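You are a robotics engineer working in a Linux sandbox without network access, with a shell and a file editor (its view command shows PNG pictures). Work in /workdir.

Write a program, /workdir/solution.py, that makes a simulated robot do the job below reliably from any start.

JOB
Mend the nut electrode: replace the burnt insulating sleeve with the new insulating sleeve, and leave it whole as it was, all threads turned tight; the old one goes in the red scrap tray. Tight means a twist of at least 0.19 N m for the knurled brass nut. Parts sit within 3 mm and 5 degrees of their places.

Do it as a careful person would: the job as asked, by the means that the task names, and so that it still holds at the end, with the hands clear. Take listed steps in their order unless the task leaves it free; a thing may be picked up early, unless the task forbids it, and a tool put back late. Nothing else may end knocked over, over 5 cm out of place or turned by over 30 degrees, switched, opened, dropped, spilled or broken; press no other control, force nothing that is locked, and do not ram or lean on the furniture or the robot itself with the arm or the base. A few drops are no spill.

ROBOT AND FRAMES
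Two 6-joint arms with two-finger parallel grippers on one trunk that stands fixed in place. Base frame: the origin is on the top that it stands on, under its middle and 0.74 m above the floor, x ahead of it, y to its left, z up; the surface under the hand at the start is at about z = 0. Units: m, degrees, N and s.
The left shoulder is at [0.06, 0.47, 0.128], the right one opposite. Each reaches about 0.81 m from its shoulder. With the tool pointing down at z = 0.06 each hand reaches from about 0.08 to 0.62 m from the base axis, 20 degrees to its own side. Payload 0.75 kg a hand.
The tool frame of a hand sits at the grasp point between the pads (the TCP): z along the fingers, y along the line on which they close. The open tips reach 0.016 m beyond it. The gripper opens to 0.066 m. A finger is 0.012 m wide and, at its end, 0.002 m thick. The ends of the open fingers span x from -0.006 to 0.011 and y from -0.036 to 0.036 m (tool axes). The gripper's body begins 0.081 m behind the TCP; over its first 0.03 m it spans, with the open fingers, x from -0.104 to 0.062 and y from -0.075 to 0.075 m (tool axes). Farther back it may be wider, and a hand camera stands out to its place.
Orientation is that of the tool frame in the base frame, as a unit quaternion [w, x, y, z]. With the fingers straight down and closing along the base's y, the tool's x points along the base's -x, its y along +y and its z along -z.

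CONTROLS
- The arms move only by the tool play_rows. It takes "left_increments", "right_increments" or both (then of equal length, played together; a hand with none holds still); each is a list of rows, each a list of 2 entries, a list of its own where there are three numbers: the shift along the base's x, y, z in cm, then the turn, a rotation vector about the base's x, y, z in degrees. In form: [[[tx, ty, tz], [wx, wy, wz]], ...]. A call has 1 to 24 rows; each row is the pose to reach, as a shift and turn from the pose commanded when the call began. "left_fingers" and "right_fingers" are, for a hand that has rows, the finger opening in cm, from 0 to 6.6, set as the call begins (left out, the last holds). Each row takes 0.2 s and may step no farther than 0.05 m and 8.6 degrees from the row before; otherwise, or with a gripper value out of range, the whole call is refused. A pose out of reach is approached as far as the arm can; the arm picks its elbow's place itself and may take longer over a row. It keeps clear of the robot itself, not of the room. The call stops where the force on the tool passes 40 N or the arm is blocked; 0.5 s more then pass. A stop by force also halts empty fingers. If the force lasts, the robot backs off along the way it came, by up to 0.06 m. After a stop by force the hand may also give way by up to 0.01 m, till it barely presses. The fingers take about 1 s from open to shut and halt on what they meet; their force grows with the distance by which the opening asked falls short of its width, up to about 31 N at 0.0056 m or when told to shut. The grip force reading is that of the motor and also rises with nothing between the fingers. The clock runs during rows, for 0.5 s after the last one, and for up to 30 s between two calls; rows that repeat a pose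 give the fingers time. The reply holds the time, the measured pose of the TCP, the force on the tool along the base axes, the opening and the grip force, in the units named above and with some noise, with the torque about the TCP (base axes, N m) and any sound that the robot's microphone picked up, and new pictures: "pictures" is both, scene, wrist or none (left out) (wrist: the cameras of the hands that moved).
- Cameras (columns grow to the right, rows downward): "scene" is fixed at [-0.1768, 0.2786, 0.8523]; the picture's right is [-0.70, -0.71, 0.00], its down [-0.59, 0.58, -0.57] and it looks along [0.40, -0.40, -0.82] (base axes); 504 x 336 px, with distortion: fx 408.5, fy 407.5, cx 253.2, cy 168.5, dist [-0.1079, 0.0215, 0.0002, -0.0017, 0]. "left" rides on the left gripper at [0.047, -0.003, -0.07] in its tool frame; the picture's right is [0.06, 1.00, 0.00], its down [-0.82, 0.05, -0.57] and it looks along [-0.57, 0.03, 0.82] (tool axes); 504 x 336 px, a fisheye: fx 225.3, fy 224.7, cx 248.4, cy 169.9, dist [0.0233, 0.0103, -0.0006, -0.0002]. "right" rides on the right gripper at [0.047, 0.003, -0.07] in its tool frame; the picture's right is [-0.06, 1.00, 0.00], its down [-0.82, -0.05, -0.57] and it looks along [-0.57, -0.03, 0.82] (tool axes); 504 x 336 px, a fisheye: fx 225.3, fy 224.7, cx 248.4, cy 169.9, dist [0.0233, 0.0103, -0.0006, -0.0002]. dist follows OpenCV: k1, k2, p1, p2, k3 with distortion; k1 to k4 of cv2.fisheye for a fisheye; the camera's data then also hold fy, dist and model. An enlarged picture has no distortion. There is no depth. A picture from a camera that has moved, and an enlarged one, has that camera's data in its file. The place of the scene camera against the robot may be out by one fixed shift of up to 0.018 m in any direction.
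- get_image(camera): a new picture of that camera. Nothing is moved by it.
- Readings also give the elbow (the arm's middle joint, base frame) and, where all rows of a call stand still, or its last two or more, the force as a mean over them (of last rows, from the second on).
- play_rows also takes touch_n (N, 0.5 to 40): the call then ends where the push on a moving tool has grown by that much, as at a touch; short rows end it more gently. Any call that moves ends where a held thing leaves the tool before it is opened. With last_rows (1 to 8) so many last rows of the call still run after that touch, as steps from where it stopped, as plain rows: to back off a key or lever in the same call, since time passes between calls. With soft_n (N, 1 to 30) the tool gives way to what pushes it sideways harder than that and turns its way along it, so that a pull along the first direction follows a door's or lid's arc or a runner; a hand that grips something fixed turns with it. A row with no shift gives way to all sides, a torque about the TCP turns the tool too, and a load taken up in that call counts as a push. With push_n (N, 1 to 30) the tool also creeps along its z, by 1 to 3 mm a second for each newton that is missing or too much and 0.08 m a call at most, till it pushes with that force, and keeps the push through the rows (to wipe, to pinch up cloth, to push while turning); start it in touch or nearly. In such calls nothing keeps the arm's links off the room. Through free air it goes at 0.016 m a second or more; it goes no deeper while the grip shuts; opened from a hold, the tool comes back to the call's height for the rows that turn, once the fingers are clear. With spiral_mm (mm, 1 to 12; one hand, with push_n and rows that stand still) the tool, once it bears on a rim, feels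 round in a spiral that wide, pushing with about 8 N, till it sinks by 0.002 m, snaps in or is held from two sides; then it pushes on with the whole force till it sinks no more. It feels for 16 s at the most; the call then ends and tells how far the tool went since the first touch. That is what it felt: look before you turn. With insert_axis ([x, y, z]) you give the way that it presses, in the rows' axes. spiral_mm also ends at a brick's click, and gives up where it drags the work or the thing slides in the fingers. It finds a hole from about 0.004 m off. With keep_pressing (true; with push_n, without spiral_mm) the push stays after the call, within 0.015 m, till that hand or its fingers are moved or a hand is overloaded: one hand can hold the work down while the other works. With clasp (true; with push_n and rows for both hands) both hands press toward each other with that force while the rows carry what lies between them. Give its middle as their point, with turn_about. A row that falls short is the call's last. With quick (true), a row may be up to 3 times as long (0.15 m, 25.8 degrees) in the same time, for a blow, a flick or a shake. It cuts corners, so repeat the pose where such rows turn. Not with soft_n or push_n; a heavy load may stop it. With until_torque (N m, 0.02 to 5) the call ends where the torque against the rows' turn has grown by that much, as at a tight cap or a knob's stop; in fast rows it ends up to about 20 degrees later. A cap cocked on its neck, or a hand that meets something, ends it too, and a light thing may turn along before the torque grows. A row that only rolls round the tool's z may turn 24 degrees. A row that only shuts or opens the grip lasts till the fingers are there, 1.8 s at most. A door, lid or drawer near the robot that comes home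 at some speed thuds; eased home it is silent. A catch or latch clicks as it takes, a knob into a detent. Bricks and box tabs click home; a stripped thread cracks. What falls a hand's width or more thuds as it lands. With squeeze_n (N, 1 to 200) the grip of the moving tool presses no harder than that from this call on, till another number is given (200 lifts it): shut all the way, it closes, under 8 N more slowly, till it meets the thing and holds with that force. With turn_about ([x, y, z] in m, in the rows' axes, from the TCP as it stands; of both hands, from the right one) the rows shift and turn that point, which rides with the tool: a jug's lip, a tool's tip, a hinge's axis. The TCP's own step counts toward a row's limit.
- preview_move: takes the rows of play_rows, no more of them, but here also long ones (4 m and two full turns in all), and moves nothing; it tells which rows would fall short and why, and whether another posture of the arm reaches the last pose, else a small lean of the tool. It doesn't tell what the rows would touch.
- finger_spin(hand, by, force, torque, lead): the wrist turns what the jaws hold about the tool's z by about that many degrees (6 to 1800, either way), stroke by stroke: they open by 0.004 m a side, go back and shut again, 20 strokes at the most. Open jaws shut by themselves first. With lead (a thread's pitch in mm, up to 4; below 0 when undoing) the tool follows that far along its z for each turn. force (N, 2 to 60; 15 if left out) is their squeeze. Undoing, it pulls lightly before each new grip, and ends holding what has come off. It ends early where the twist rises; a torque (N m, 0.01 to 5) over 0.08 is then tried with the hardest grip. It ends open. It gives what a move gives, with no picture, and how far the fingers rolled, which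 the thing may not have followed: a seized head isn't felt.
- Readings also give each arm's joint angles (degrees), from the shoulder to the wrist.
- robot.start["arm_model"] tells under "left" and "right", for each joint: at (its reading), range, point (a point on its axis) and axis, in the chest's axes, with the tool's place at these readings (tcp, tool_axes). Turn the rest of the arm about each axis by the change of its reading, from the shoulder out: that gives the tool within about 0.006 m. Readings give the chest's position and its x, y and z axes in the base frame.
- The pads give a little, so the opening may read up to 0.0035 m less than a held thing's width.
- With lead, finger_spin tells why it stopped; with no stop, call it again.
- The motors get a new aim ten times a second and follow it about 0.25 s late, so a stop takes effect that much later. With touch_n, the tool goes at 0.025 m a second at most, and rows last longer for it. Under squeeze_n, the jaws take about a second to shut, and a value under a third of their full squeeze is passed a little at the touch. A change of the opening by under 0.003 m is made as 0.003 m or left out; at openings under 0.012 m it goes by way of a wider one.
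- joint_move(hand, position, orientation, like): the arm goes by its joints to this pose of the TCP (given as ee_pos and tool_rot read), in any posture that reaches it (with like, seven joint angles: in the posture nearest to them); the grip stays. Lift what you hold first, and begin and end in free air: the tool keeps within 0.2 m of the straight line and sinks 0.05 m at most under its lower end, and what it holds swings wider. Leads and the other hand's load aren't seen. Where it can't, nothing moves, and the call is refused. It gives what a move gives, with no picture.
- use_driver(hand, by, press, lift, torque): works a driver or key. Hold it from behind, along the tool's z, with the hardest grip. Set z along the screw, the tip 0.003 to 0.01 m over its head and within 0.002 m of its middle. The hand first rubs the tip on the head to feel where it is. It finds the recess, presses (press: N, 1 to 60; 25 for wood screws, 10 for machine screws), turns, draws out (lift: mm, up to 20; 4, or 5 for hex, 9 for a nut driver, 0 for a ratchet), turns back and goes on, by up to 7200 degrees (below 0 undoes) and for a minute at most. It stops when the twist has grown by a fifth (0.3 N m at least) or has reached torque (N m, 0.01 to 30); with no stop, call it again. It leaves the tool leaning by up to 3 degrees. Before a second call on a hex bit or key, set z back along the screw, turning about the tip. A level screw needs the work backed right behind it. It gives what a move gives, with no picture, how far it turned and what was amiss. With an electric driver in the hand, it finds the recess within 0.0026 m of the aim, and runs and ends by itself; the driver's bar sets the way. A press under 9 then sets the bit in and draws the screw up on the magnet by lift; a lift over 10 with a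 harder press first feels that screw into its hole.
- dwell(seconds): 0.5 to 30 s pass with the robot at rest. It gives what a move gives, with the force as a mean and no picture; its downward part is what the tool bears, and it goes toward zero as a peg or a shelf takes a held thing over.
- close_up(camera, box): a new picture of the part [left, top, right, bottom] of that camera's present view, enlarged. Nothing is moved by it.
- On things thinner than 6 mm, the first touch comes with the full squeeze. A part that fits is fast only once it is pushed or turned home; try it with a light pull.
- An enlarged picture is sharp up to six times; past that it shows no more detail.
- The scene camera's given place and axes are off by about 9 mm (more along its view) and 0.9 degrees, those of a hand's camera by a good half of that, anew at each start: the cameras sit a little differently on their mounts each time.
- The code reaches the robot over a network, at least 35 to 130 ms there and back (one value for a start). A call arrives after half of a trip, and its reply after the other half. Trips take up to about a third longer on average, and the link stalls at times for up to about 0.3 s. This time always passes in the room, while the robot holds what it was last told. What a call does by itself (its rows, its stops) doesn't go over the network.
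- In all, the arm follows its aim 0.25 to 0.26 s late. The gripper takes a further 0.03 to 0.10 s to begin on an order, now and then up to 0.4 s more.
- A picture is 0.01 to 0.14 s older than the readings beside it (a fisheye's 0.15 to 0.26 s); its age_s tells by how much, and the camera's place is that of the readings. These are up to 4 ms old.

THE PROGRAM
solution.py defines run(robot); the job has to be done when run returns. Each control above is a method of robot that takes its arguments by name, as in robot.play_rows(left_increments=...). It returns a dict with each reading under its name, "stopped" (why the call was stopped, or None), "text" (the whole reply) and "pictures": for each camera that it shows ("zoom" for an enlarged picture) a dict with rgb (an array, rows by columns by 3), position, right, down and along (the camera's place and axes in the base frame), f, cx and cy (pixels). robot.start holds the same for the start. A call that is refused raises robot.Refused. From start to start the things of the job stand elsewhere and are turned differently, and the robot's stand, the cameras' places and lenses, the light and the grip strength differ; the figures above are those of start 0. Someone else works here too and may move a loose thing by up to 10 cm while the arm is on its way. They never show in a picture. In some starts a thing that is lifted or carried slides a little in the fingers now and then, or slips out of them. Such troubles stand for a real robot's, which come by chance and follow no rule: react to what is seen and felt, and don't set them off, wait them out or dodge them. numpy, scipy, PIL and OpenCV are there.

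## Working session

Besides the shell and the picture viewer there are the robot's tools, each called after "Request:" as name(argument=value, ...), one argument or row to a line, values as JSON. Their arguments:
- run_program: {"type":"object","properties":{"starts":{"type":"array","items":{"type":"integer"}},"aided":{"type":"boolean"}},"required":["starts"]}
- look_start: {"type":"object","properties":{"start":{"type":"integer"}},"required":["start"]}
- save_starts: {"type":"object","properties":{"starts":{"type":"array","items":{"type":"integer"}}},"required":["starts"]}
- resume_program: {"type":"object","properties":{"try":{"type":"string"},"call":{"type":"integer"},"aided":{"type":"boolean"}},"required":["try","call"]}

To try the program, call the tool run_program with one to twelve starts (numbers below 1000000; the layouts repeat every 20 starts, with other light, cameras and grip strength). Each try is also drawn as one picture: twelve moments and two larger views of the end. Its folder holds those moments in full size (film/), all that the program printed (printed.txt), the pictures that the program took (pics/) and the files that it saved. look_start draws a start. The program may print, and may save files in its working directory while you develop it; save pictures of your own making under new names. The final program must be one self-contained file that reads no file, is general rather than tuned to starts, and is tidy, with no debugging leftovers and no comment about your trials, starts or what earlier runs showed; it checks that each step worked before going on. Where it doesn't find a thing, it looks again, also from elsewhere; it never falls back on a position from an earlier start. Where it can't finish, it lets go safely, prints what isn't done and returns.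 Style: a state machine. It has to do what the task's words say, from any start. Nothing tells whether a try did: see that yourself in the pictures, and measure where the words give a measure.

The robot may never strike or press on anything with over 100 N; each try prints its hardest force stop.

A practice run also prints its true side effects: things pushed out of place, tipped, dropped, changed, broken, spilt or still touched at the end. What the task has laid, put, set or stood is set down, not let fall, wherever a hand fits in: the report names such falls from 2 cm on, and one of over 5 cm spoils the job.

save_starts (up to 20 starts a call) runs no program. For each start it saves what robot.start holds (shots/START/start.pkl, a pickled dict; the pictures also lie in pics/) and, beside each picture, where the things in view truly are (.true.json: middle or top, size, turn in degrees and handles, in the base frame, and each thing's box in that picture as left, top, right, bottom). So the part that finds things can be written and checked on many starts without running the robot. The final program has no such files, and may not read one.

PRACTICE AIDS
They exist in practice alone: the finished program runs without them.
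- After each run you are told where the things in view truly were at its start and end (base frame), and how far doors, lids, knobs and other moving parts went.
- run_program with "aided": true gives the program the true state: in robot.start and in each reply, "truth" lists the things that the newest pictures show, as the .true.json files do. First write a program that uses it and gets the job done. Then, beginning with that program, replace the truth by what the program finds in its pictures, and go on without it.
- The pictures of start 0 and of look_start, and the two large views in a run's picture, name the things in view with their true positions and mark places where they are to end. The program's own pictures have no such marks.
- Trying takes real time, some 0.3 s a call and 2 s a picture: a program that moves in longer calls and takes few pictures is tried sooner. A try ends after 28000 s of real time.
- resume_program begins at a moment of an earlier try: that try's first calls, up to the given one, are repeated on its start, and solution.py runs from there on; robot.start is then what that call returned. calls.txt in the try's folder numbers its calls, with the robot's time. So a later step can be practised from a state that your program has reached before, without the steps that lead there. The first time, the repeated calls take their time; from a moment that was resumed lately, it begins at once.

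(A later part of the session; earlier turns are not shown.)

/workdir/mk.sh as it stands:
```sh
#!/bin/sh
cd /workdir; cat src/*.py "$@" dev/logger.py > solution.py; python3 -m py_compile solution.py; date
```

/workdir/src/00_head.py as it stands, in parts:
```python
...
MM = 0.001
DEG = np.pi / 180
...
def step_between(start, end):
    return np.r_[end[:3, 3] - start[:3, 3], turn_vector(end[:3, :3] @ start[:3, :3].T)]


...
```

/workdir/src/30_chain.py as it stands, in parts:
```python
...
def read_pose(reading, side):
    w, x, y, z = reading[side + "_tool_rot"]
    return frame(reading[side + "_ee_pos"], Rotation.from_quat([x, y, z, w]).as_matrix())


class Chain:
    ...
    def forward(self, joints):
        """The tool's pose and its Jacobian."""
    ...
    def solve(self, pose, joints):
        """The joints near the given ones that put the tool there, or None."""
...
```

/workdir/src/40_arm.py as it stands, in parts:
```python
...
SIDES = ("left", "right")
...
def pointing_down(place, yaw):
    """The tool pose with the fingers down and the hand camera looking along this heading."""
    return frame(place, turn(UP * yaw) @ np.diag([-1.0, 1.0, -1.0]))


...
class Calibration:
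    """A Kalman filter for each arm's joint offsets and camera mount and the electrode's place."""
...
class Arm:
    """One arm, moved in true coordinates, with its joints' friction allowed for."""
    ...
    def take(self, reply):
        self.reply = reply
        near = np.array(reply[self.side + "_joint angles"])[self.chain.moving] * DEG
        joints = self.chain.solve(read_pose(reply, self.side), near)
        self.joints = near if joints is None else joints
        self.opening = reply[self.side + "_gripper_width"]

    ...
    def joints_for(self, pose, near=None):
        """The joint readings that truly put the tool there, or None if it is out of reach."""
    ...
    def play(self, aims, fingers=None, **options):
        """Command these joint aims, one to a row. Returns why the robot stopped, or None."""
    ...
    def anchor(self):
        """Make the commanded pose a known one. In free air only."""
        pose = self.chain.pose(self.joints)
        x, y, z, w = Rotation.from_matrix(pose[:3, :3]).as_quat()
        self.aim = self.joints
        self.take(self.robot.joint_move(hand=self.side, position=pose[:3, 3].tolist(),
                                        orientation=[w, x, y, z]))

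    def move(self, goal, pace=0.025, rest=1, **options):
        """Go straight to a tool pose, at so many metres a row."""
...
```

```bash
cd /workdir; cat runs/006_start0/printed.txt;  cat runs/006_start2/printed.txt | sed -n '1,9p;31,40p'
```

```text
[0.2, 0.0, 0.19] [ 21.     8.47   2.67  -0.06 -11.86 -44.75] [ 0.55 -0.63  0.   -0.   -0.26 -0.38]
2 1 [ 3.36  2.76 -2.23  2.75  2.91  2.22] [ 0.18 -0.39 -0.77  0.25 -0.17  0.4 ]
2 0 [-2.44 -1.65  2.48 -2.76 -3.05 -1.97] [-0.37 -1.74 -0.25  0.01 -0.12 -0.63]
2 -1 [-3.19 -3.16  2.98 -2.82 -2.82 -3.46] [-0.18 -1.59 -0.23 -0.17 -0.3  -0.17]
2 0 [ 2.57  1.52 -1.32  2.53  2.13  2.41] [ 0.25 -0.1  -1.91  0.3   0.58  0.42]
10 1 [ 2.87  3.57 -4.27  2.89  3.75  3.32] [ 0.38 -0.68 -0.64  0.41 -0.17  0.1 ]
10 0 [-2.41 -1.3   1.5  -2.23 -2.3  -2.82] [-0.21 -2.38  0.86 -0.36 -0.87 -0.08]
10 -1 [-2.91 -3.42  3.98 -3.24 -3.52 -2.94] [-0.3  -1.96 -0.13 -0.13 -0.35 -0.14]
10 0 [ 2.31  1.65 -2.2   2.82  2.49  2.73] [ 0.39 -0.61 -0.93  0.05  0.15  0.13]
2 1 [ 2.99 -2.2  -2.26 -2.89  2.95  2.71] [ 0.4  -1.41 -1.67 -0.06  0.2   0.42]
2 0 [-2.19  1.48  1.98  2.75 -3.02 -2.18] [-0.41  0.11 -0.65  0.19  0.22 -0.4 ]
2 -1 [-3.12  3.41  2.86  3.04 -2.84 -2.78] [-0.29 -0.29 -0.51  0.15  0.07 -0.62]
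2 0 [ 2.44 -1.9  -1.44 -2.62  2.39  2.22] [ 0.26 -1.4  -2.07 -0.23  0.67  0.16]
10 1 [ 2.78 -2.77 -3.57 -2.84  3.43  2.6 ] [ 0.48 -1.63 -1.49 -0.39  0.24  0.55]
10 0 [-2.25  1.58  2.06  2.57 -3.04 -2.09] [-0.27 -0.21 -0.55  0.04  0.28 -0.36]
10 -1 [-2.83  2.86  3.02  2.83 -2.87 -3.26] [-0.44 -0.07 -0.57  0.21  0.15 -0.1 ]
10 0 [ 2.05 -0.83 -3.05 -2.58  3.34  2.66] [ 0.51 -2.24 -0.52 -0.21 -0.19  0.24]
dwell [ 0.49 -2.16 -0.42 -0.22 -0.21  0.22]
joint 0 [-0.33 -0.06  0.12  0.2   0.3   0.34  0.61  0.68  0.68  0.69  0.7   0.73  0.75  0.71  0.52  0.46  0.32  0.18 -0.06 -0.14 -0.38 -0.46 -0.65 -0.84] others move [1.59 0.59 0.29 0.36 0.51 0.27]
joint 1 [ 1.48  1.38  1.43  1.62  2.01  2.06  2.54  2.67  2.66  2.61  2.62  2.68  2.61  2.5   2.07  1.87  1.5   1.06  0.85  0.63 -0.01  0.1  -0.17 -0.23] others move [0.12 2.91 0.85 0.24 0.8  0.12]
joint 2 [ 0.4   0.8   0.97  0.93  1.44  2.07  2.27  2.96  2.93  2.9   2.79  2.88  1.98  1.82  1.32  1.04  0.7   0.28 -0.29 -0.2  -0.32 -0.62 -0.88 -1.05] others move [0.12 0.2  4.01 0.3  0.75 0.2 ]
joint 3 [-0.08 -0.08 -0.08  0.31  0.39  0.55  0.55  0.87  1.09  0.86  0.86  0.86  0.86  0.14  0.12  0.12 -0.04 -0.04 -0.29 -0.45 -0.45 -0.61 -0.86 -1.03] others move [0.07 0.17 0.56 2.12 0.36 0.2 ]
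joint 4 [ 0.3   0.38  0.64  0.57  0.3   0.3   0.78  0.76  0.74  0.73  0.73  0.49  0.49  0.45  0.48  0.72  0.35 -0.04 -0.06 -0.42 -0.45 -0.96 -0.87 -0.85] others move [0.07 0.21 0.68 0.14 1.74 0.19]
joint 5 [ 0.08  0.08  0.08  0.25  0.67  0.68  0.69  0.69  0.69  0.62  0.59  0.59  0.59  0.42  0.44  0.44  0.44  0.44 -0.27 -0.28 -0.28 -0.28 -0.28 -0.87] others move [0.07 0.16 0.52 0.31 0.75 1.56]
[0.15, 0.2, 0.15] [ -1.3  -39.41  59.68  -0.1  -20.36  -1.14] [-0.56 -0.83 -0.1   0.04 -0.13 -0.41]
2 1 [ 2.53  1.93 -1.79  2.73  2.63  2.73] [-0.09  0.24 -1.31  0.31  0.24 -0.14]
2 0 [-2.54 -1.79  1.73 -2.63 -2.78 -2.76] [-0.55 -0.97 -0.04 -0.05  0.02 -0.38]
2 -1 [-3.12 -3.1   3.01 -2.93 -2.75 -3.03] [-0.43 -0.87 -0.05 -0.13 -0.23 -0.34]
2 0 [ 2.44  1.93 -1.72  2.58  2.6   2.71] [ 0.13  0.21 -1.33  0.29  0.18 -0.05]
10 1 [ 2.81  3.35 -3.48  3.19  3.29  2.89] [ 0.32 -0.14 -0.85  0.1  -0.11  0.06]
10 0 [-2.24 -2.17  2.24 -2.84 -3.19 -2.51] [-0.44 -0.98 -0.09 -0.05  0.08 -0.43]
10 -1 [-2.5  -3.21  2.96 -3.19 -2.69 -2.4 ] [-0.94 -0.77 -0.05  0.13 -0.23 -1.03]
10 0 [ 2.15  2.04 -1.7   3.01  2.57  2.11] [-0.1   0.19 -1.35  0.12  0.2  -0.13]
2 1 [ 3.25 -1.78 -3.4  -2.82  3.4   3.39] [-0.35 -1.03 -0.94 -0.06 -0.2  -0.52]
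2 0 [-2.65  2.04  2.05  2.74 -2.96 -3.08] [-0.7  -0.06  0.    0.2  -0.24 -0.44]
2 -1 [-3.43  3.04  3.09  3.22 -3.24 -3.33] [-0.27 -0.11 -0.09 -0.02 -0.   -0.12]
2 0 [ 2.25 -2.09 -2.02 -2.85  2.81  2.45] [ 0.48 -1.02 -1.07 -0.17  0.19  0.44]
10 1 [ 3.1  -3.12 -3.15 -3.    3.28  3.36] [ 0.39 -0.89 -0.92 -0.17 -0.09  0.08]
10 0 [-1.94  2.05  2.34  2.65 -3.15 -2.2 ] [-0.67  0.06 -0.26  0.19  0.06 -0.72]
10 -1 [-3.22  3.22  2.83  3.05 -3.03 -3.38] [-0.45 -0.16 -0.09  0.14  0.09 -0.34]
10 0 [ 2.25 -2.   -2.36 -2.71  3.26  2.4 ] [ 0.31 -1.17 -0.72 -0.15 -0.17  0.25]
dwell [ 0.26 -1.05 -0.61 -0.18 -0.24  0.21]
real time 129
[0.2, 0.0, 0.19] [ 22.72  18.27 -10.56  -0.37  -7.93 -43.53] [ 0.38 -0.4  -1.1   0.12  0.21 -0.19]
2 1 [ 3.29  3.3  -3.53  2.71  3.42  2.49] [ 0.09 -0.69 -0.57  0.41 -0.22  0.32]
2 0 [-2.87 -1.86  2.68 -2.36 -3.25 -2.37] [-0.04 -1.83 -0.25 -0.23  0.03 -0.31]
2 -1 [-2.97 -2.68  2.5  -2.92 -2.57 -2.99] [-0.07 -2.15  0.24 -0.31 -0.4  -0.32]
2 0 [ 2.83  1.45 -1.93  2.56  2.63  2.66] [ 0.11 -0.6  -0.83  0.13 -0.03  0.02]
10 1 [ 2.68  2.81 -2.63  3.05  2.71  2.88] [ 0.43 -0.41 -1.19  0.08  0.26  0.14]
10 0 [-2.17 -1.35  1.8  -2.93 -2.68 -2.46] [-0.4  -2.05  0.    0.01 -0.06 -0.4 ]
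10 -1 [-3.03 -3.09  2.97 -2.98 -2.89 -3.2 ] [-0.38 -1.96  0.03 -0.01 -0.17 -0.21]
10 0 [ 2.38  1.5  -2.05  2.7   2.89  2.79] [ 0.24 -0.46 -0.92  0.29 -0.06  0.01]
10 0 [-2.24 -1.98  2.02 -2.55 -2.8  -2.91] [-0.46 -1.12  0.07 -0.18 -0.28 -0.09]
10 -1 [-2.98 -3.09  3.02 -2.99 -3.01 -2.63] [-0.47 -1.04  0.06 -0.19 -0.26 -0.46]
10 0 [ 2.16  2.05 -1.92  2.83  2.78  2.26] [ 0.37 -0.09 -1.02 -0.02 -0.04  0.28]
2 1 [ 2.97 -2.23 -2.84 -2.68  2.68  3.16] [ 0.4  -0.86 -1.18 -0.34  0.28  0.12]
2 0 [-2.06  2.21  1.87  2.28 -2.55 -2.39] [-0.54 -0.07 -0.05  0.37 -0.16 -0.49]
2 -1 [-3.24  2.97  3.03  3.15 -3.22 -3.26] [-0.3  -0.04 -0.08  0.22  0.05 -0.23]
2 0 [ 2.39 -2.11 -2.13 -2.68  2.98  2.52] [ 0.32 -0.94 -0.95 -0.1   0.07  0.25]
10 1 [ 3.   -2.92 -3.07 -2.95  3.24  2.83] [ 0.31 -1.02 -0.88 -0.16 -0.17  0.42]
10 0 [-2.28  2.2   2.07  2.88 -2.92 -2.34] [-0.41 -0.22  0.06 -0.04 -0.25 -0.24]
10 -1 [-2.97  2.75  3.24  2.75 -3.33 -3.13] [-0.44  0.03 -0.18  0.22  0.08 -0.11]
```

```bash
cd /workdir; cat > dev/c5.py <<'EOF'
exec(open('/workdir/dev/common.py').read())
np.set_printoptions(precision=2, suppress=True, linewidth=170,floatmode='fixed',sign=' ')
L=pickle.load(open('runs/006_start2/log.pkl','rb'))
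q0=L[22][3]['left']['aim']
for i in list(range(97,109))+list(range(122,134))+list(range(147,160)):
    n,k,r,c=L[i]; c2=L[i+1][3]['left']
    print(i,(c2['aim']-q0)/DEG,(c2['joints']-q0)/DEG,r['left_joint angles'],r['left_ee_pos'])
EOF
python3 dev/c5.py
```

```text
97 [ 0.00  0.00  0.00  0.15  0.00  0.00] [-0.06  0.67  0.47 -0.09 -0.17  0.03] [73.3, 28.3, 0.0, 58.4, -0.1, 94.4, 6.4] [0.2007, 0.0004, 0.1818]
98 [ 0.00  0.00  0.00  0.30  0.00  0.00] [-0.04  0.78  0.31 -0.10  0.04  0.05] [73.3, 28.3, 0.0, 58.4, -0.1, 94.4, 6.4] [0.2006, 0.0005, 0.1817]
99 [ 0.00  0.00  0.00  0.45  0.00  0.00] [-0.10  0.68  0.48  0.15 -0.09  0.00] [73.3, 28.3, 0.0, 58.4, 0.1, 94.5, 6.4] [0.2002, 0.0006, 0.1817]
100 [ 0.00  0.00  0.00  0.60  0.00  0.00] [-0.10  0.82  0.27  0.13  0.14  0.01] [73.3, 28.3, 0.0, 58.4, 0.1, 94.5, 6.4] [0.2002, 0.0006, 0.1816]
101 [ 0.00  0.00  0.00  0.75  0.00  0.00] [-0.07  0.69  0.50  0.80 -0.07  0.08] [73.4, 28.3, 0.0, 58.5, 0.7, 94.5, 6.4] [0.1977, -0.0, 0.1815]
102 [ 0.00  0.00  0.00  0.90  0.00  0.00] [-0.07  0.69  0.53  0.80 -0.09  0.08] [73.4, 28.3, 0.0, 58.5, 0.8, 94.5, 6.4] [0.1977, -0.0, 0.1814]
103 [ 0.00  0.00  0.00  1.05  0.00  0.00] [-0.02  0.75  0.45  0.71  0.00  0.12] [73.4, 28.3, 0.0, 58.5, 0.8, 94.5, 6.4] [0.1976, -0.0, 0.1813]
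104 [ 0.00  0.00  0.00  1.20  0.00  0.00] [-0.02  0.74  0.47  0.71 -0.02  0.12] [73.4, 28.3, 0.0, 58.5, 0.8, 94.5, 6.4] [0.1976, -0.0, 0.1812]
105 [ 0.00  0.00  0.00  1.05  0.00  0.00] [-0.01  0.71  0.55  0.71 -0.06  0.13] [73.4, 28.3, 0.0, 58.5, 0.8, 94.5, 6.4] [0.1975, 0.0001, 0.1811]
106 [ 0.00  0.00  0.00  0.90  0.00  0.00] [-0.02  0.62  0.71  0.72 -0.29  0.12] [73.4, 28.3, 0.0, 58.5, 0.8, 94.4, 6.4] [0.1976, -0.0001, 0.181]
107 [ 0.00  0.00  0.00  0.75  0.00  0.00] [-0.04  0.63  0.73  0.72 -0.32  0.10] [73.4, 28.3, 0.0, 58.6, 0.8, 94.4, 6.4] [0.1978, -0.0001, 0.1808]
108 [ 0.00  0.00  0.00  0.60  0.00  0.00] [-0.05  0.69  0.66  0.72 -0.31  0.09] [73.4, 28.3, 0.0, 58.6, 0.8, 94.3, 6.4] [0.1979, -0.0003, 0.1807]
122 [ 0.00  0.00  0.00  0.00  0.15  0.00] [-0.00  0.77  0.60 -0.05  0.17  0.09] [73.4, 28.3, 0.0, 58.7, 0.0, 94.6, 6.4] [0.1997, 0.0017, 0.1803]
123 [ 0.00  0.00  0.00  0.00  0.30  0.00] [-0.01  0.71  0.69  0.03  0.06  0.09] [73.4, 28.3, 0.0, 58.6, 0.1, 94.7, 6.4] [0.1995, 0.0016, 0.1803]
124 [ 0.00  0.00  0.00  0.00  0.45  0.00] [-0.01  0.71  0.69  0.03  0.06  0.09] [73.4, 28.3, 0.0, 58.6, 0.1, 94.7, 6.4] [0.1995, 0.0016, 0.1803]
125 [ 0.00  0.00  0.00  0.00  0.60  0.00] [-0.01  0.80  0.55 -0.10  0.68  0.08] [73.4, 28.3, 0.0, 58.6, 0.0, 95.2, 6.4] [0.1995, 0.0033, 0.1804]
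126 [ 0.00  0.00  0.00  0.00  0.75  0.00] [-0.01  0.80  0.55 -0.10  0.68  0.08] [73.4, 28.3, 0.0, 58.6, 0.0, 95.2, 6.4] [0.1995, 0.0033, 0.1804]
127 [ 0.00  0.00  0.00  0.00  0.90  0.00] [-0.02  0.73  0.65 -0.08  0.48  0.07] [73.4, 28.3, 0.0, 58.6, 0.0, 95.1, 6.5] [0.1996, 0.003, 0.1804]
128 [ 0.00  0.00  0.00  0.00  1.05  0.00] [-0.05  0.84  0.50 -0.13  1.00  0.04] [73.4, 28.3, 0.0, 58.6, -0.1, 95.4, 6.5] [0.1996, 0.0043, 0.1803]
129 [ 0.00  0.00  0.00  0.00  1.20  0.00] [-0.05  0.82  0.54 -0.13  0.99  0.04] [73.4, 28.3, 0.0, 58.6, -0.2, 95.5, 6.5] [0.1996, 0.0044, 0.1803]
130 [ 0.00  0.00  0.00  0.00  1.05  0.00] [-0.05  0.82  0.54 -0.13  0.99  0.04] [73.4, 28.3, 0.0, 58.6, -0.2, 95.5, 6.5] [0.1996, 0.0044, 0.1803]
131 [ 0.00  0.00  0.00  0.00  0.90  0.00] [-0.04  0.84  0.51 -0.13  1.00  0.05] [73.4, 28.3, 0.0, 58.6, -0.1, 95.5, 6.5] [0.1995, 0.0043, 0.1803]
132 [ 0.00  0.00  0.00  0.00  0.75  0.00] [-0.03  0.86  0.47 -0.13  1.01  0.05] [73.4, 28.3, 0.0, 58.6, -0.1, 95.5, 6.5] [0.1995, 0.0042, 0.1803]
133 [ 0.00  0.00  0.00  0.00  0.60  0.00] [-0.03  0.86  0.43 -0.13  1.05  0.05] [73.4, 28.3, 0.0, 58.5, -0.1, 95.5, 6.5] [0.1995, 0.0042, 0.1805]
147 [ 0.00  0.00  0.00  0.00  0.00  0.15] [ 0.03  0.93  0.38 -0.26 -0.19  0.11] [73.4, 28.4, 0.0, 58.4, -0.2, 94.3, 6.5] [0.2007, -0.0002, 0.1801]
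148 [ 0.00  0.00  0.00  0.00  0.00  0.30] [ 0.05  0.92  0.39 -0.26 -0.19  0.13] [73.4, 28.4, 0.0, 58.5, -0.2, 94.3, 6.5] [0.2006, -0.0002, 0.1801]
149 [ 0.00  0.00  0.00  0.00  0.00  0.45] [ 0.00  0.96  0.32 -0.04  0.09  0.26] [73.4, 28.4, 0.0, 58.5, 0.0, 94.5, 6.7] [0.2, 0.0004, 0.1801]
150 [ 0.00  0.00  0.00  0.00  0.00  0.60] [ 0.00  0.96  0.32 -0.04  0.09  0.26] [73.4, 28.4, 0.0, 58.5, 0.0, 94.5, 6.7] [0.2, 0.0004, 0.1801]
151 [ 0.00  0.00  0.00  0.00  0.00  0.75] [ 0.00  0.96  0.32 -0.04  0.09  0.26] [73.4, 28.4, 0.0, 58.5, 0.0, 94.5, 6.7] [0.2, 0.0004, 0.1801]
152 [ 0.00  0.00  0.00  0.00  0.00  0.90] [ 0.00  0.96  0.32 -0.04  0.09  0.26] [73.4, 28.4, 0.0, 58.5, 0.0, 94.5, 6.7] [0.2, 0.0004, 0.1801]
153 [ 0.00  0.00  0.00  0.00  0.00  1.05] [ 0.01  0.96  0.33 -0.04  0.09  0.27] [73.4, 28.4, 0.0, 58.5, 0.0, 94.5, 6.7] [0.1999, 0.0004, 0.1801]
154 [ 0.00  0.00  0.00  0.00  0.00  1.20] [ 0.04  0.94  0.37 -0.26 -0.02  1.36] [73.4, 28.4, 0.0, 58.5, -0.2, 94.4, 7.7] [0.2005, 0.0003, 0.1801]
155 [ 0.00  0.00  0.00  0.00  0.00  1.05] [ 0.04  0.93  0.39 -0.26 -0.04  1.36] [73.4, 28.4, 0.0, 58.5, -0.2, 94.4, 7.7] [0.2005, 0.0003, 0.18]
156 [ 0.00  0.00  0.00  0.00  0.00  0.90] [ 0.05  0.88  0.47 -0.11  0.10  1.12] [73.4, 28.4, 0.0, 58.5, -0.1, 94.7, 7.5] [0.1997, 0.0009, 0.18]
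157 [ 0.00  0.00  0.00  0.00  0.00  0.75] [ 0.06  0.85  0.53 -0.11  0.08  1.13] [73.4, 28.4, 0.0, 58.5, -0.1, 94.7, 7.5] [0.1996, 0.001, 0.18]
158 [ 0.00  0.00  0.00  0.00  0.00  0.60] [ 0.04  0.89  0.45 -0.03  0.04  0.96] [73.4, 28.4, 0.0, 58.4, 0.0, 94.6, 7.2] [0.1996, 0.0006, 0.1801]
159 [ 0.00  0.00  0.00  0.00  0.00  0.45] [ 0.04  0.89  0.45 -0.03  0.04  0.96] [73.4, 28.4, 0.0, 58.4, 0.0, 94.6, 7.2] [0.1996, 0.0006, 0.1801]
```

```bash
cd /workdir; python3 - <<'EOF'
s=open('src/30_chain.py').read()
s=s.rstrip('\n')+'''

    def best_joints(self, pose, joints):
        """The joints that agree best with a rounded pose reading and rounded joint readings."""
        weights = np.r_[[1 / (0.02 * MM)] * 3, [1 / (0.04 * DEG)] * 9]
        best = joints
        for _ in range(2):
            here, jacobian = self.forward(best)
            best = best + np.linalg.lstsq(np.vstack([jacobian, np.eye(6)]) * weights[:, None],
                                          np.r_[step_between(here, pose), joints - best] * weights)[0]
        return best

'''
open('src/30_chain.py','w').write(s)
s=open('src/40_arm.py').read()
s=s.replace('''        joints = self.chain.solve(read_pose(reply, self.side), near)
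        self.joints = near if joints is None else joints
''','''        self.joints = self.chain.best_joints(read_pose(reply, self.side), near)
''')
open('src/40_arm.py','w').write(s)
EOF
cat > dev/e4.py <<'EOF'
def experiment(robot):
    cal=Calibration(); L,R=[Arm(robot,s,cal) for s in SIDES]; robot.arms={'left':L,'right':R}
    for a in (L,R):
        a.anchor(); a.friction=np.zeros(6)
    R.move(pointing_down([0.28,-0.25,0.25],45*DEG))
    q=L.joints_for(pointing_down([0.2,0.0,0.19],-67*DEG))
    W=np.r_[0,0,0,0,0,2*DEG]
    def to(q,n=1):
        a=L.aim; j0=L.joints
        L.play([a+(q-a)*(i+1)/n+W*((n-i)%2) for i in range(n)]+[q])
        return (L.joints-j0)/DEG,(L.aim-L.joints)/DEG
    to(q,20)
    for j in (3,4,0,1,2):
        out=[]
        for d in list(range(1,7))+list(range(5,-7,-1)):
            qq=q.copy(); qq[j]+=d*(0.3 if j in(1,2) else 0.1)*DEG
            to(qq); out.append((L.joints-q)/DEG)
        out=np.array(out); print('joint',j,out[:,j],'others move',np.ptp(out,axis=0))
        to(q)
    for n in (1,4,4,4,12):
        for s in (1,0,-1,0):
            print(n,s,*to(q+s*np.array([1,1,-1,1,1,1])*3*DEG,n))
EOF
./mk.sh dev/e4.py
```

```text
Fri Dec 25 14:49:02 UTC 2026
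```

Request:
run_program(
  starts=[2],
)

```text
start 2: the program ran to its end; ended at 140 s after 119 calls; force stops 0; side effects: none; picture: runs/007_start2/film.png
truly, at the start (base frame, m): new insulating sleeve middle [0.059, 0.12, 0.019], turned 69.0 degrees; black guide pin middle [0.25, 0.02, 0.096], turned -90.0 degrees; copper head middle [0.25, 0.02, 0.087], turned -90.0 degrees; white spatter ring middle [0.25, 0.02, 0.087], turned -90.0 degrees; knurled brass nut middle [0.25, 0.02, 0.07], turned -90.0 degrees; scrap top [0.106, -0.243, 0.004], turned -81.0 degrees; pin holder middle [0.27, 0.16, 0.011], turned -90.0 degrees; leaflet middle [0.461, 0.01, 0.133], turned -88.0 degrees; red scrap tray middle [0.106, -0.243, 0.015], turned -81.0 degrees
truly, at the end (base frame, m): new insulating sleeve middle [0.059, 0.12, 0.019], turned 69.0 degrees; black guide pin middle [0.25, 0.02, 0.096], turned -90.0 degrees; copper head middle [0.25, 0.02, 0.087], turned -90.0 degrees; white spatter ring middle [0.25, 0.02, 0.087], turned -90.0 degrees; knurled brass nut middle [0.25, 0.02, 0.07], turned -90.0 degrees; scrap top [0.106, -0.243, 0.004], turned -81.0 degrees; pin holder middle [0.27, 0.16, 0.011], turned -90.0 degrees; leaflet middle [0.461, 0.01, 0.133], turned -88.0 degrees; red scrap tray middle [0.106, -0.243, 0.015], turned -81.0 degrees
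joint 3 [ 0.01  0.13  0.44  0.52  0.59  0.52  0.61  0.38  0.34  0.11  0.16 -0.11 -0.1  -0.42 -0.37 -0.41 -0.54 -0.6 ] others move [0.12 0.11 0.16 1.2  0.6  0.46]
joint 4 [ 0.    0.25  0.24  0.06  0.35  0.44  0.55  0.36  0.42  0.45  0.14  0.12 -0.05  0.04 -0.66 -0.55 -0.55 -0.57] others move [0.09 0.08 0.12 0.28 1.21 0.48]
joint 0 [-0.1  -0.   -0.03 -0.02  0.19  0.19  0.23  0.26  0.26  0.28  0.26  0.26  0.27  0.15 -0.01 -0.02 -0.21 -0.21] others move [0.49 0.06 0.1  0.32 0.61 0.45]
joint 1 [0.92 0.92 1.36 1.8  2.04 2.41 2.4  2.41 2.4  2.39 2.25 2.07 1.39 1.27 1.13 0.56 0.2  0.  ] others move [0.1  2.41 0.08 0.23 0.44 0.48]
joint 2 [ 0.71  0.92  0.99  1.09  1.62  1.73  1.92  1.89  1.93  1.3   1.26  0.56  0.57  0.15  0.08  0.02 -0.54 -0.86] others move [0.08 0.14 2.79 0.24 0.59 0.6 ]
1 1 [ 3.06  2.77 -2.28  2.78  2.87  3.17] [-0.03 -0.49 -0.95  0.28 -0.01 -0.44]
1 0 [-2.95 -1.55  2.15 -2.78 -2.87 -3.34] [-0.08 -1.94 -0.1   0.06 -0.14 -0.09]
1 -1 [-3.02 -3.04  3.08 -3.04 -3.12 -2.71] [-0.06 -1.9  -0.18  0.1  -0.03 -0.39]
1 0 [ 2.89  1.63 -2.35  2.98  3.08  3.12] [ 0.05 -0.53 -0.83  0.12 -0.11 -0.51]
4 1 [ 2.74  2.99 -2.89  3.04  2.92  2.71] [ 0.31 -0.52 -0.94  0.08 -0.04 -0.22]
4 0 [-2.36 -1.58  2.28 -3.03 -3.02 -2.91] [-0.32 -1.94 -0.21  0.11 -0.01 -0.31]
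4 -1 [-3.08 -3.17  3.13 -2.83 -3.11 -3.21] [-0.25 -1.77 -0.34 -0.06  0.09 -0.1 ]
4 0 [ 2.47  1.61 -2.23  2.62  2.94  3.11] [ 0.28 -0.38 -1.12  0.32  0.15 -0.21]
4 1 [ 2.96  3.01 -3.1   3.2   3.17  3.01] [ 0.32 -0.39 -1.01  0.12 -0.02 -0.22]
4 0 [-2.39 -1.27  1.75 -3.01 -2.84 -2.88] [-0.29 -2.12  0.23  0.13 -0.18 -0.34]
4 -1 [-2.96 -3.09  3.08 -2.84 -2.82 -2.81] [-0.33 -2.04  0.15 -0.04 -0.36 -0.54]
4 0 [ 2.41  1.46 -1.89  2.94  2.59  2.59] [ 0.26 -0.5  -0.96  0.02  0.05 -0.13]
4 1 [ 3.02  2.97 -2.89  2.94  3.05  3.26] [ 0.24 -0.46 -1.07  0.09 -0.   -0.39]
4 0 [-2.42 -1.68  2.27 -3.05 -3.16 -2.97] [-0.35 -1.78 -0.34  0.13  0.16 -0.42]
4 -1 [-3.06 -2.97  2.88 -2.81 -2.8  -3.  ] [-0.28 -1.81 -0.22 -0.06 -0.04 -0.42]
4 0 [ 2.48  1.65 -2.29  2.67  3.01  2.71] [ 0.24 -0.46 -0.93  0.27 -0.06 -0.13]
12 1 [ 2.85  3.12 -3.    3.21  2.96  3.13] [ 0.39 -0.58 -0.93  0.07 -0.02 -0.26]
12 0 [-2.24 -1.81  2.48 -2.99 -3.09 -3.06] [-0.37 -1.77 -0.41  0.06  0.07 -0.21]
12 -1 [-3.11 -2.89  2.65 -2.76 -2.76 -2.8 ] [-0.26 -1.88 -0.06 -0.19 -0.18 -0.41]
12 0 [ 2.44  1.74 -2.34  2.47  2.93  2.96] [ 0.3  -0.62 -0.72  0.34 -0.11 -0.38]
real time 83
```

```bash
cd /workdir; head -6 runs/007_start2/printed.txt
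```

```text
joint 3 [ 0.01  0.13  0.44  0.52  0.59  0.52  0.61  0.38  0.34  0.11  0.16 -0.11 -0.1  -0.42 -0.37 -0.41 -0.54 -0.6 ] others move [0.12 0.11 0.16 1.2  0.6  0.46]
joint 4 [ 0.    0.25  0.24  0.06  0.35  0.44  0.55  0.36  0.42  0.45  0.14  0.12 -0.05  0.04 -0.66 -0.55 -0.55 -0.57] others move [0.09 0.08 0.12 0.28 1.21 0.48]
joint 0 [-0.1  -0.   -0.03 -0.02  0.19  0.19  0.23  0.26  0.26  0.28  0.26  0.26  0.27  0.15 -0.01 -0.02 -0.21 -0.21] others move [0.49 0.06 0.1  0.32 0.61 0.45]
joint 1 [0.92 0.92 1.36 1.8  2.04 2.41 2.4  2.41 2.4  2.39 2.25 2.07 1.39 1.27 1.13 0.56 0.2  0.  ] others move [0.1  2.41 0.08 0.23 0.44 0.48]
joint 2 [ 0.71  0.92  0.99  1.09  1.62  1.73  1.92  1.89  1.93  1.3   1.26  0.56  0.57  0.15  0.08  0.02 -0.54 -0.86] others move [0.08 0.14 2.79 0.24 0.59 0.6 ]
1 1 [ 3.06  2.77 -2.28  2.78  2.87  3.17] [-0.03 -0.49 -0.95  0.28 -0.01 -0.44]
```

```bash
cd /workdir; ls; ls src dev runs; cat mk.sh; wc -l src/*.py dev/*.py; cat src/00_head.py src/10_shapes.py src/15_models.py
```

```text
__pycache__
dev
mk.sh
mont.py
pics
runs
shots
solution.py
src
start0
dev:
c1.py
c2.py
c3.py
c4.py
c5.py
common.py
e1.py
e2.py
e3.py
e4.py
logger.py
show.py
t1.py
t2.py
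t3.py
xlib.py

runs:
002_start8
003_start8
004_start1
004_start8
005_start0
006_start0
006_start2
007_start2

src:
00_head.py
10_shapes.py
15_models.py
20_vision.py
30_chain.py
40_arm.py
#!/bin/sh
cd /workdir; cat src/*.py "$@" dev/logger.py > solution.py; python3 -m py_compile solution.py; date
   62 src/00_head.py
  117 src/10_shapes.py
   25 src/15_models.py
  158 src/20_vision.py
   59 src/30_chain.py
  158 src/40_arm.py
   32 dev/c1.py
   35 dev/c2.py
   46 dev/c3.py
   10 dev/c4.py
    7 dev/c5.py
   45 dev/common.py
   23 dev/e1.py
   22 dev/e2.py
   60 dev/e3.py
   22 dev/e4.py
   25 dev/logger.py
    9 dev/show.py
   13 dev/t1.py
    6 dev/t2.py
   48 dev/t3.py
   55 dev/xlib.py
 1037 total
import cv2
import numpy as np
from scipy.spatial import ConvexHull
from scipy.spatial.transform import Rotation

MM = 0.001
DEG = np.pi / 180
UP = np.array([0.0, 0.0, 1.0])


# ---------------------------------------------------------------- rigid motions

def frame(place=(0, 0, 0), axes=None):
    pose = np.eye(4)
    pose[:3, 3] = place
    if axes is not None:
        pose[:3, :3] = axes
    return pose


def turn(vector):
    return Rotation.from_rotvec(vector).as_matrix()


def turn_vector(axes):
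    return Rotation.from_matrix(axes).as_rotvec()


def inverse(pose):
    return frame(-pose[:3, :3].T @ pose[:3, 3], pose[:3, :3].T)


def carry(pose, points):
    return np.asarray(points, float) @ pose[:3, :3].T + pose[:3, 3]


def shifted(pose, shift):
    return frame(pose[:3, 3] + shift, pose[:3, :3])


def nudged(pose, step):
    """The pose after a shift and a turn about its own origin, both in the outer axes."""
    return frame(pose[:3, 3] + step[:3], turn(step[3:]) @ pose[:3, :3])


def step_between(start, end):
    return np.r_[end[:3, 3] - start[:3, 3], turn_vector(end[:3, :3] @ start[:3, :3].T)]


def unit(vectors):
    return vectors / (np.linalg.norm(vectors, axis=-1, keepdims=True) + 1e-12)


def swing(a, b):
    """The smallest rotation that takes direction a to direction b."""
    axis = np.cross(a, b)
    return turn(unit(axis) * np.arctan2(np.linalg.norm(axis), np.dot(a, b)))


def lean(pose):
    return np.arccos(np.clip(pose[2, 2], -1, 1))


# ---------------------------------------------------------------- solid shapes

class Lathe:
    """A solid of revolution. Its profile runs anticlockwise through (radius, height) in mm;
    a third entry of 0 marks a corner that shows no edge."""

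    def __init__(self, profile, at=(0, 0)):
        self.a = np.array([p[:2] for p in profile], float) * MM
        self.b = np.roll(self.a, -1, axis=0)
        self.crisp = [p[0] > 0 and (len(p) < 3 or bool(p[2])) for p in profile]
        self.normal = unit((self.b - self.a)[:, ::-1] * [1, -1])
        self.at = np.array([at[0], at[1], 0.0]) * MM

    def outline(self, eye, spacing):
        """Points on its edges and silhouette, their tangents, and the way out of the solid."""
        eye = eye - self.at
        pieces = []
        for i, (a, b) in enumerate(zip(self.a, self.b)):
            if self.crisp[i]:
                count = max(16, int(2 * np.pi * a[0] / spacing))
                angle = np.arange(count) * 2 * np.pi / count
                radial = np.c_[np.cos(angle), np.sin(angle), np.zeros(count)]
                out = unit(self.normal[i] + self.normal[i - 1])
                pieces.append((radial * a[0] + UP * a[1], np.cross(UP, radial),
                               radial * out[0] + UP * out[1]))
            nr, nz = self.normal[i]
            count = int(np.linalg.norm(b - a) / spacing)
            if nr > 0.3 and count:
                cosine = (nr * a[0] + nz * (a[1] - eye[2])) / (nr * np.hypot(*eye[:2]) + 1e-12)
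                for side in (1, -1) if abs(cosine) < 1 else ():
                    angle = np.arctan2(eye[1], eye[0]) + side * np.arccos(cosine)
                    basis = np.array([[np.cos(angle), np.sin(angle), 0], UP])
                    along = (np.arange(count)[:, None] + 0.5) / count
                    pieces.append(((a + along * (b - a)) @ basis,
                                   np.tile(unit(b - a) @ basis, (count, 1)),
                                   np.tile(self.normal[i] @ basis, (count, 1))))
        points, tangents, outward = (np.vstack(p) for p in zip(*pieces))
        return points + self.at, tangents, outward

    def hides(self, eye, points):
        eye = eye - self.at
        ray = points - self.at - eye
        hidden = np.zeros(len(points), bool)
        flat2 = ray[:, 0] ** 2 + ray[:, 1] ** 2
        flat1 = ray[:, :2] @ eye[:2]
        flat0 = eye[:2] @ eye[:2]
        with np.errstate(all="ignore"):
            for (r0, z0), (r1, z1) in zip(self.a, self.b):
                if abs(z1 - z0) < 1e-5:
                    t = (z0 - eye[2]) / ray[:, 2]
                    radius = np.sqrt(flat2 * t * t + 2 * flat1 * t + flat0)
                    hidden |= (t > 0) & (t < 1) & (radius >= min(r0, r1)) & (radius <= max(r0, r1))
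                elif max(r0, r1) > 0:
                    slope = (r1 - r0) / (z1 - z0)
                    base, rate = r0 + slope * (eye[2] - z0), slope * ray[:, 2]
                    qa, qb, qc = flat2 - rate ** 2, flat1 - base * rate, flat0 - base ** 2
                    root = np.sqrt(qb * qb - qa * qc)
                    for t in ((-qb - root) / qa, (-qb + root) / qa):
                        z = eye[2] + t * ray[:, 2]
                        hidden |= (t > 0) & (t < 1) & (z >= min(z0, z1)) & (z <= max(z0, z1))
        return hidden


class Block:
    """A convex solid, given by its corners in mm and by the index pairs of the edges it shows.
    With a rounding it is that much bigger, and only its silhouette counts."""

    def __init__(self, corners, edges=(), rounding=0.0):
        self.corners = np.array(corners, float) * MM
        self.faces = ConvexHull(self.corners).equations
        self.edges = edges
        self.rounding = rounding * MM

    def outline(self, eye, spacing):
        pieces = [(np.zeros((0, 3)),) * 3]
        for i, j in self.edges:
            a, b = self.corners[i], self.corners[j]
            touching = self.faces[np.abs(self.faces @ np.r_[(a + b) / 2, 1]) < 1e-6]
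            out = unit(touching[:, :3].sum(0))
            if self.rounding:
                facing = touching @ np.r_[eye, 1] > 0
                if facing.all() or not facing.any():
                    continue
                grazed = unit(np.cross(b - a, eye - a))
                out = grazed * np.sign(grazed @ out)
            count = max(2, int(np.linalg.norm(b - a) / spacing))
            along = 0.05 + 0.9 * (np.arange(count)[:, None] + 0.5) / count
            pieces.append((a + along * (b - a) + out * self.rounding,
                           np.tile(unit(b - a), (count, 1)), np.tile(out, (count, 1))))
        return tuple(np.vstack(p) for p in zip(*pieces))

    def hides(self, eye, points):
        start = self.faces @ np.r_[eye, 1]
        rate = (points - eye) @ self.faces[:, :3].T
        with np.errstate(all="ignore"):
            t = -start / rate
        enter = np.where(rate < 0, t, 0).max(1)
        leave = np.where(rate >= 0, t, 1).min(1)
        return np.maximum(enter, 0) < np.minimum(leave, 1)


def prism(polygon, bottom, top, levels=(0, 1), rounding=0.0):
    n = len(polygon)
    corners = [(x, y, z) for z in (bottom, top) for x, y in polygon]
    edges = [(k * n + i, k * n + (i + 1) % n) for k in levels for i in range(n)]
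    return Block(corners, edges, rounding)


def hexagon(radius, start, at=(0, 0)):
    angles = (start + 60 * np.arange(6)) * DEG
    return np.c_[np.cos(angles), np.sin(angles)] * radius + at


def rectangle(x, y):
    return [(x, y), (-x, y), (-x, -y), (x, -y)]


# ---------------------------------------------------------------- the things of the job (mm)

def base_shapes():
    shapes = [prism(rectangle(42.4, 57.5), 2.5, 10.3, rounding=2.5),
              prism(hexagon(25.9, 0), 12, 25.4, levels=(1,)),
              Lathe([(0, 25.4), (19, 25.4), (19, 50), (0, 50)])]
    for at in rectangle(34, 49):
        shapes += [Lathe([(0, 12), (4.73, 12, 0), (4.73, 14.9), (4, 15.4, 0), (0, 15.4)], at),
                   prism(hexagon(2.26, 0, at), 14.4, 15.42, levels=(1,))]
    return shapes


def finger_shapes(opening):
    corners = np.array([(8.7, 0, 16.4), (-1.2, 0, 16.4), (8.7, 1.5, 16.4), (15.3, 20.7, -22),
                        (-15.3, 3.9, -22), (15.3, 3.9, -22), (-1.2, 1.5, 16.4), (-15.3, 19, -22)])
    corners[:, 1] += opening / MM / 2
    return [Block(corners * [1, side, 1], [(0, 1), (0, 2), (2, 3), (1, 4)]) for side in (1, -1)]


BASE = base_shapes()
RING = [Lathe([(15, 0), (26.1, 1.5), (26.1, 12.3), (25.3, 13, 0), (15, 13.3)])]
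HEAD = [Lathe([(5.6, 0), (13.5, 0), (13.5, 33.1), (12.5, 34.1, 0), (5.6, 34.1)])]
PIN = [Lathe([(0, 0), (4.55, 0), (4.55, 49, 0), (2, 56), (0, 56)])]
```

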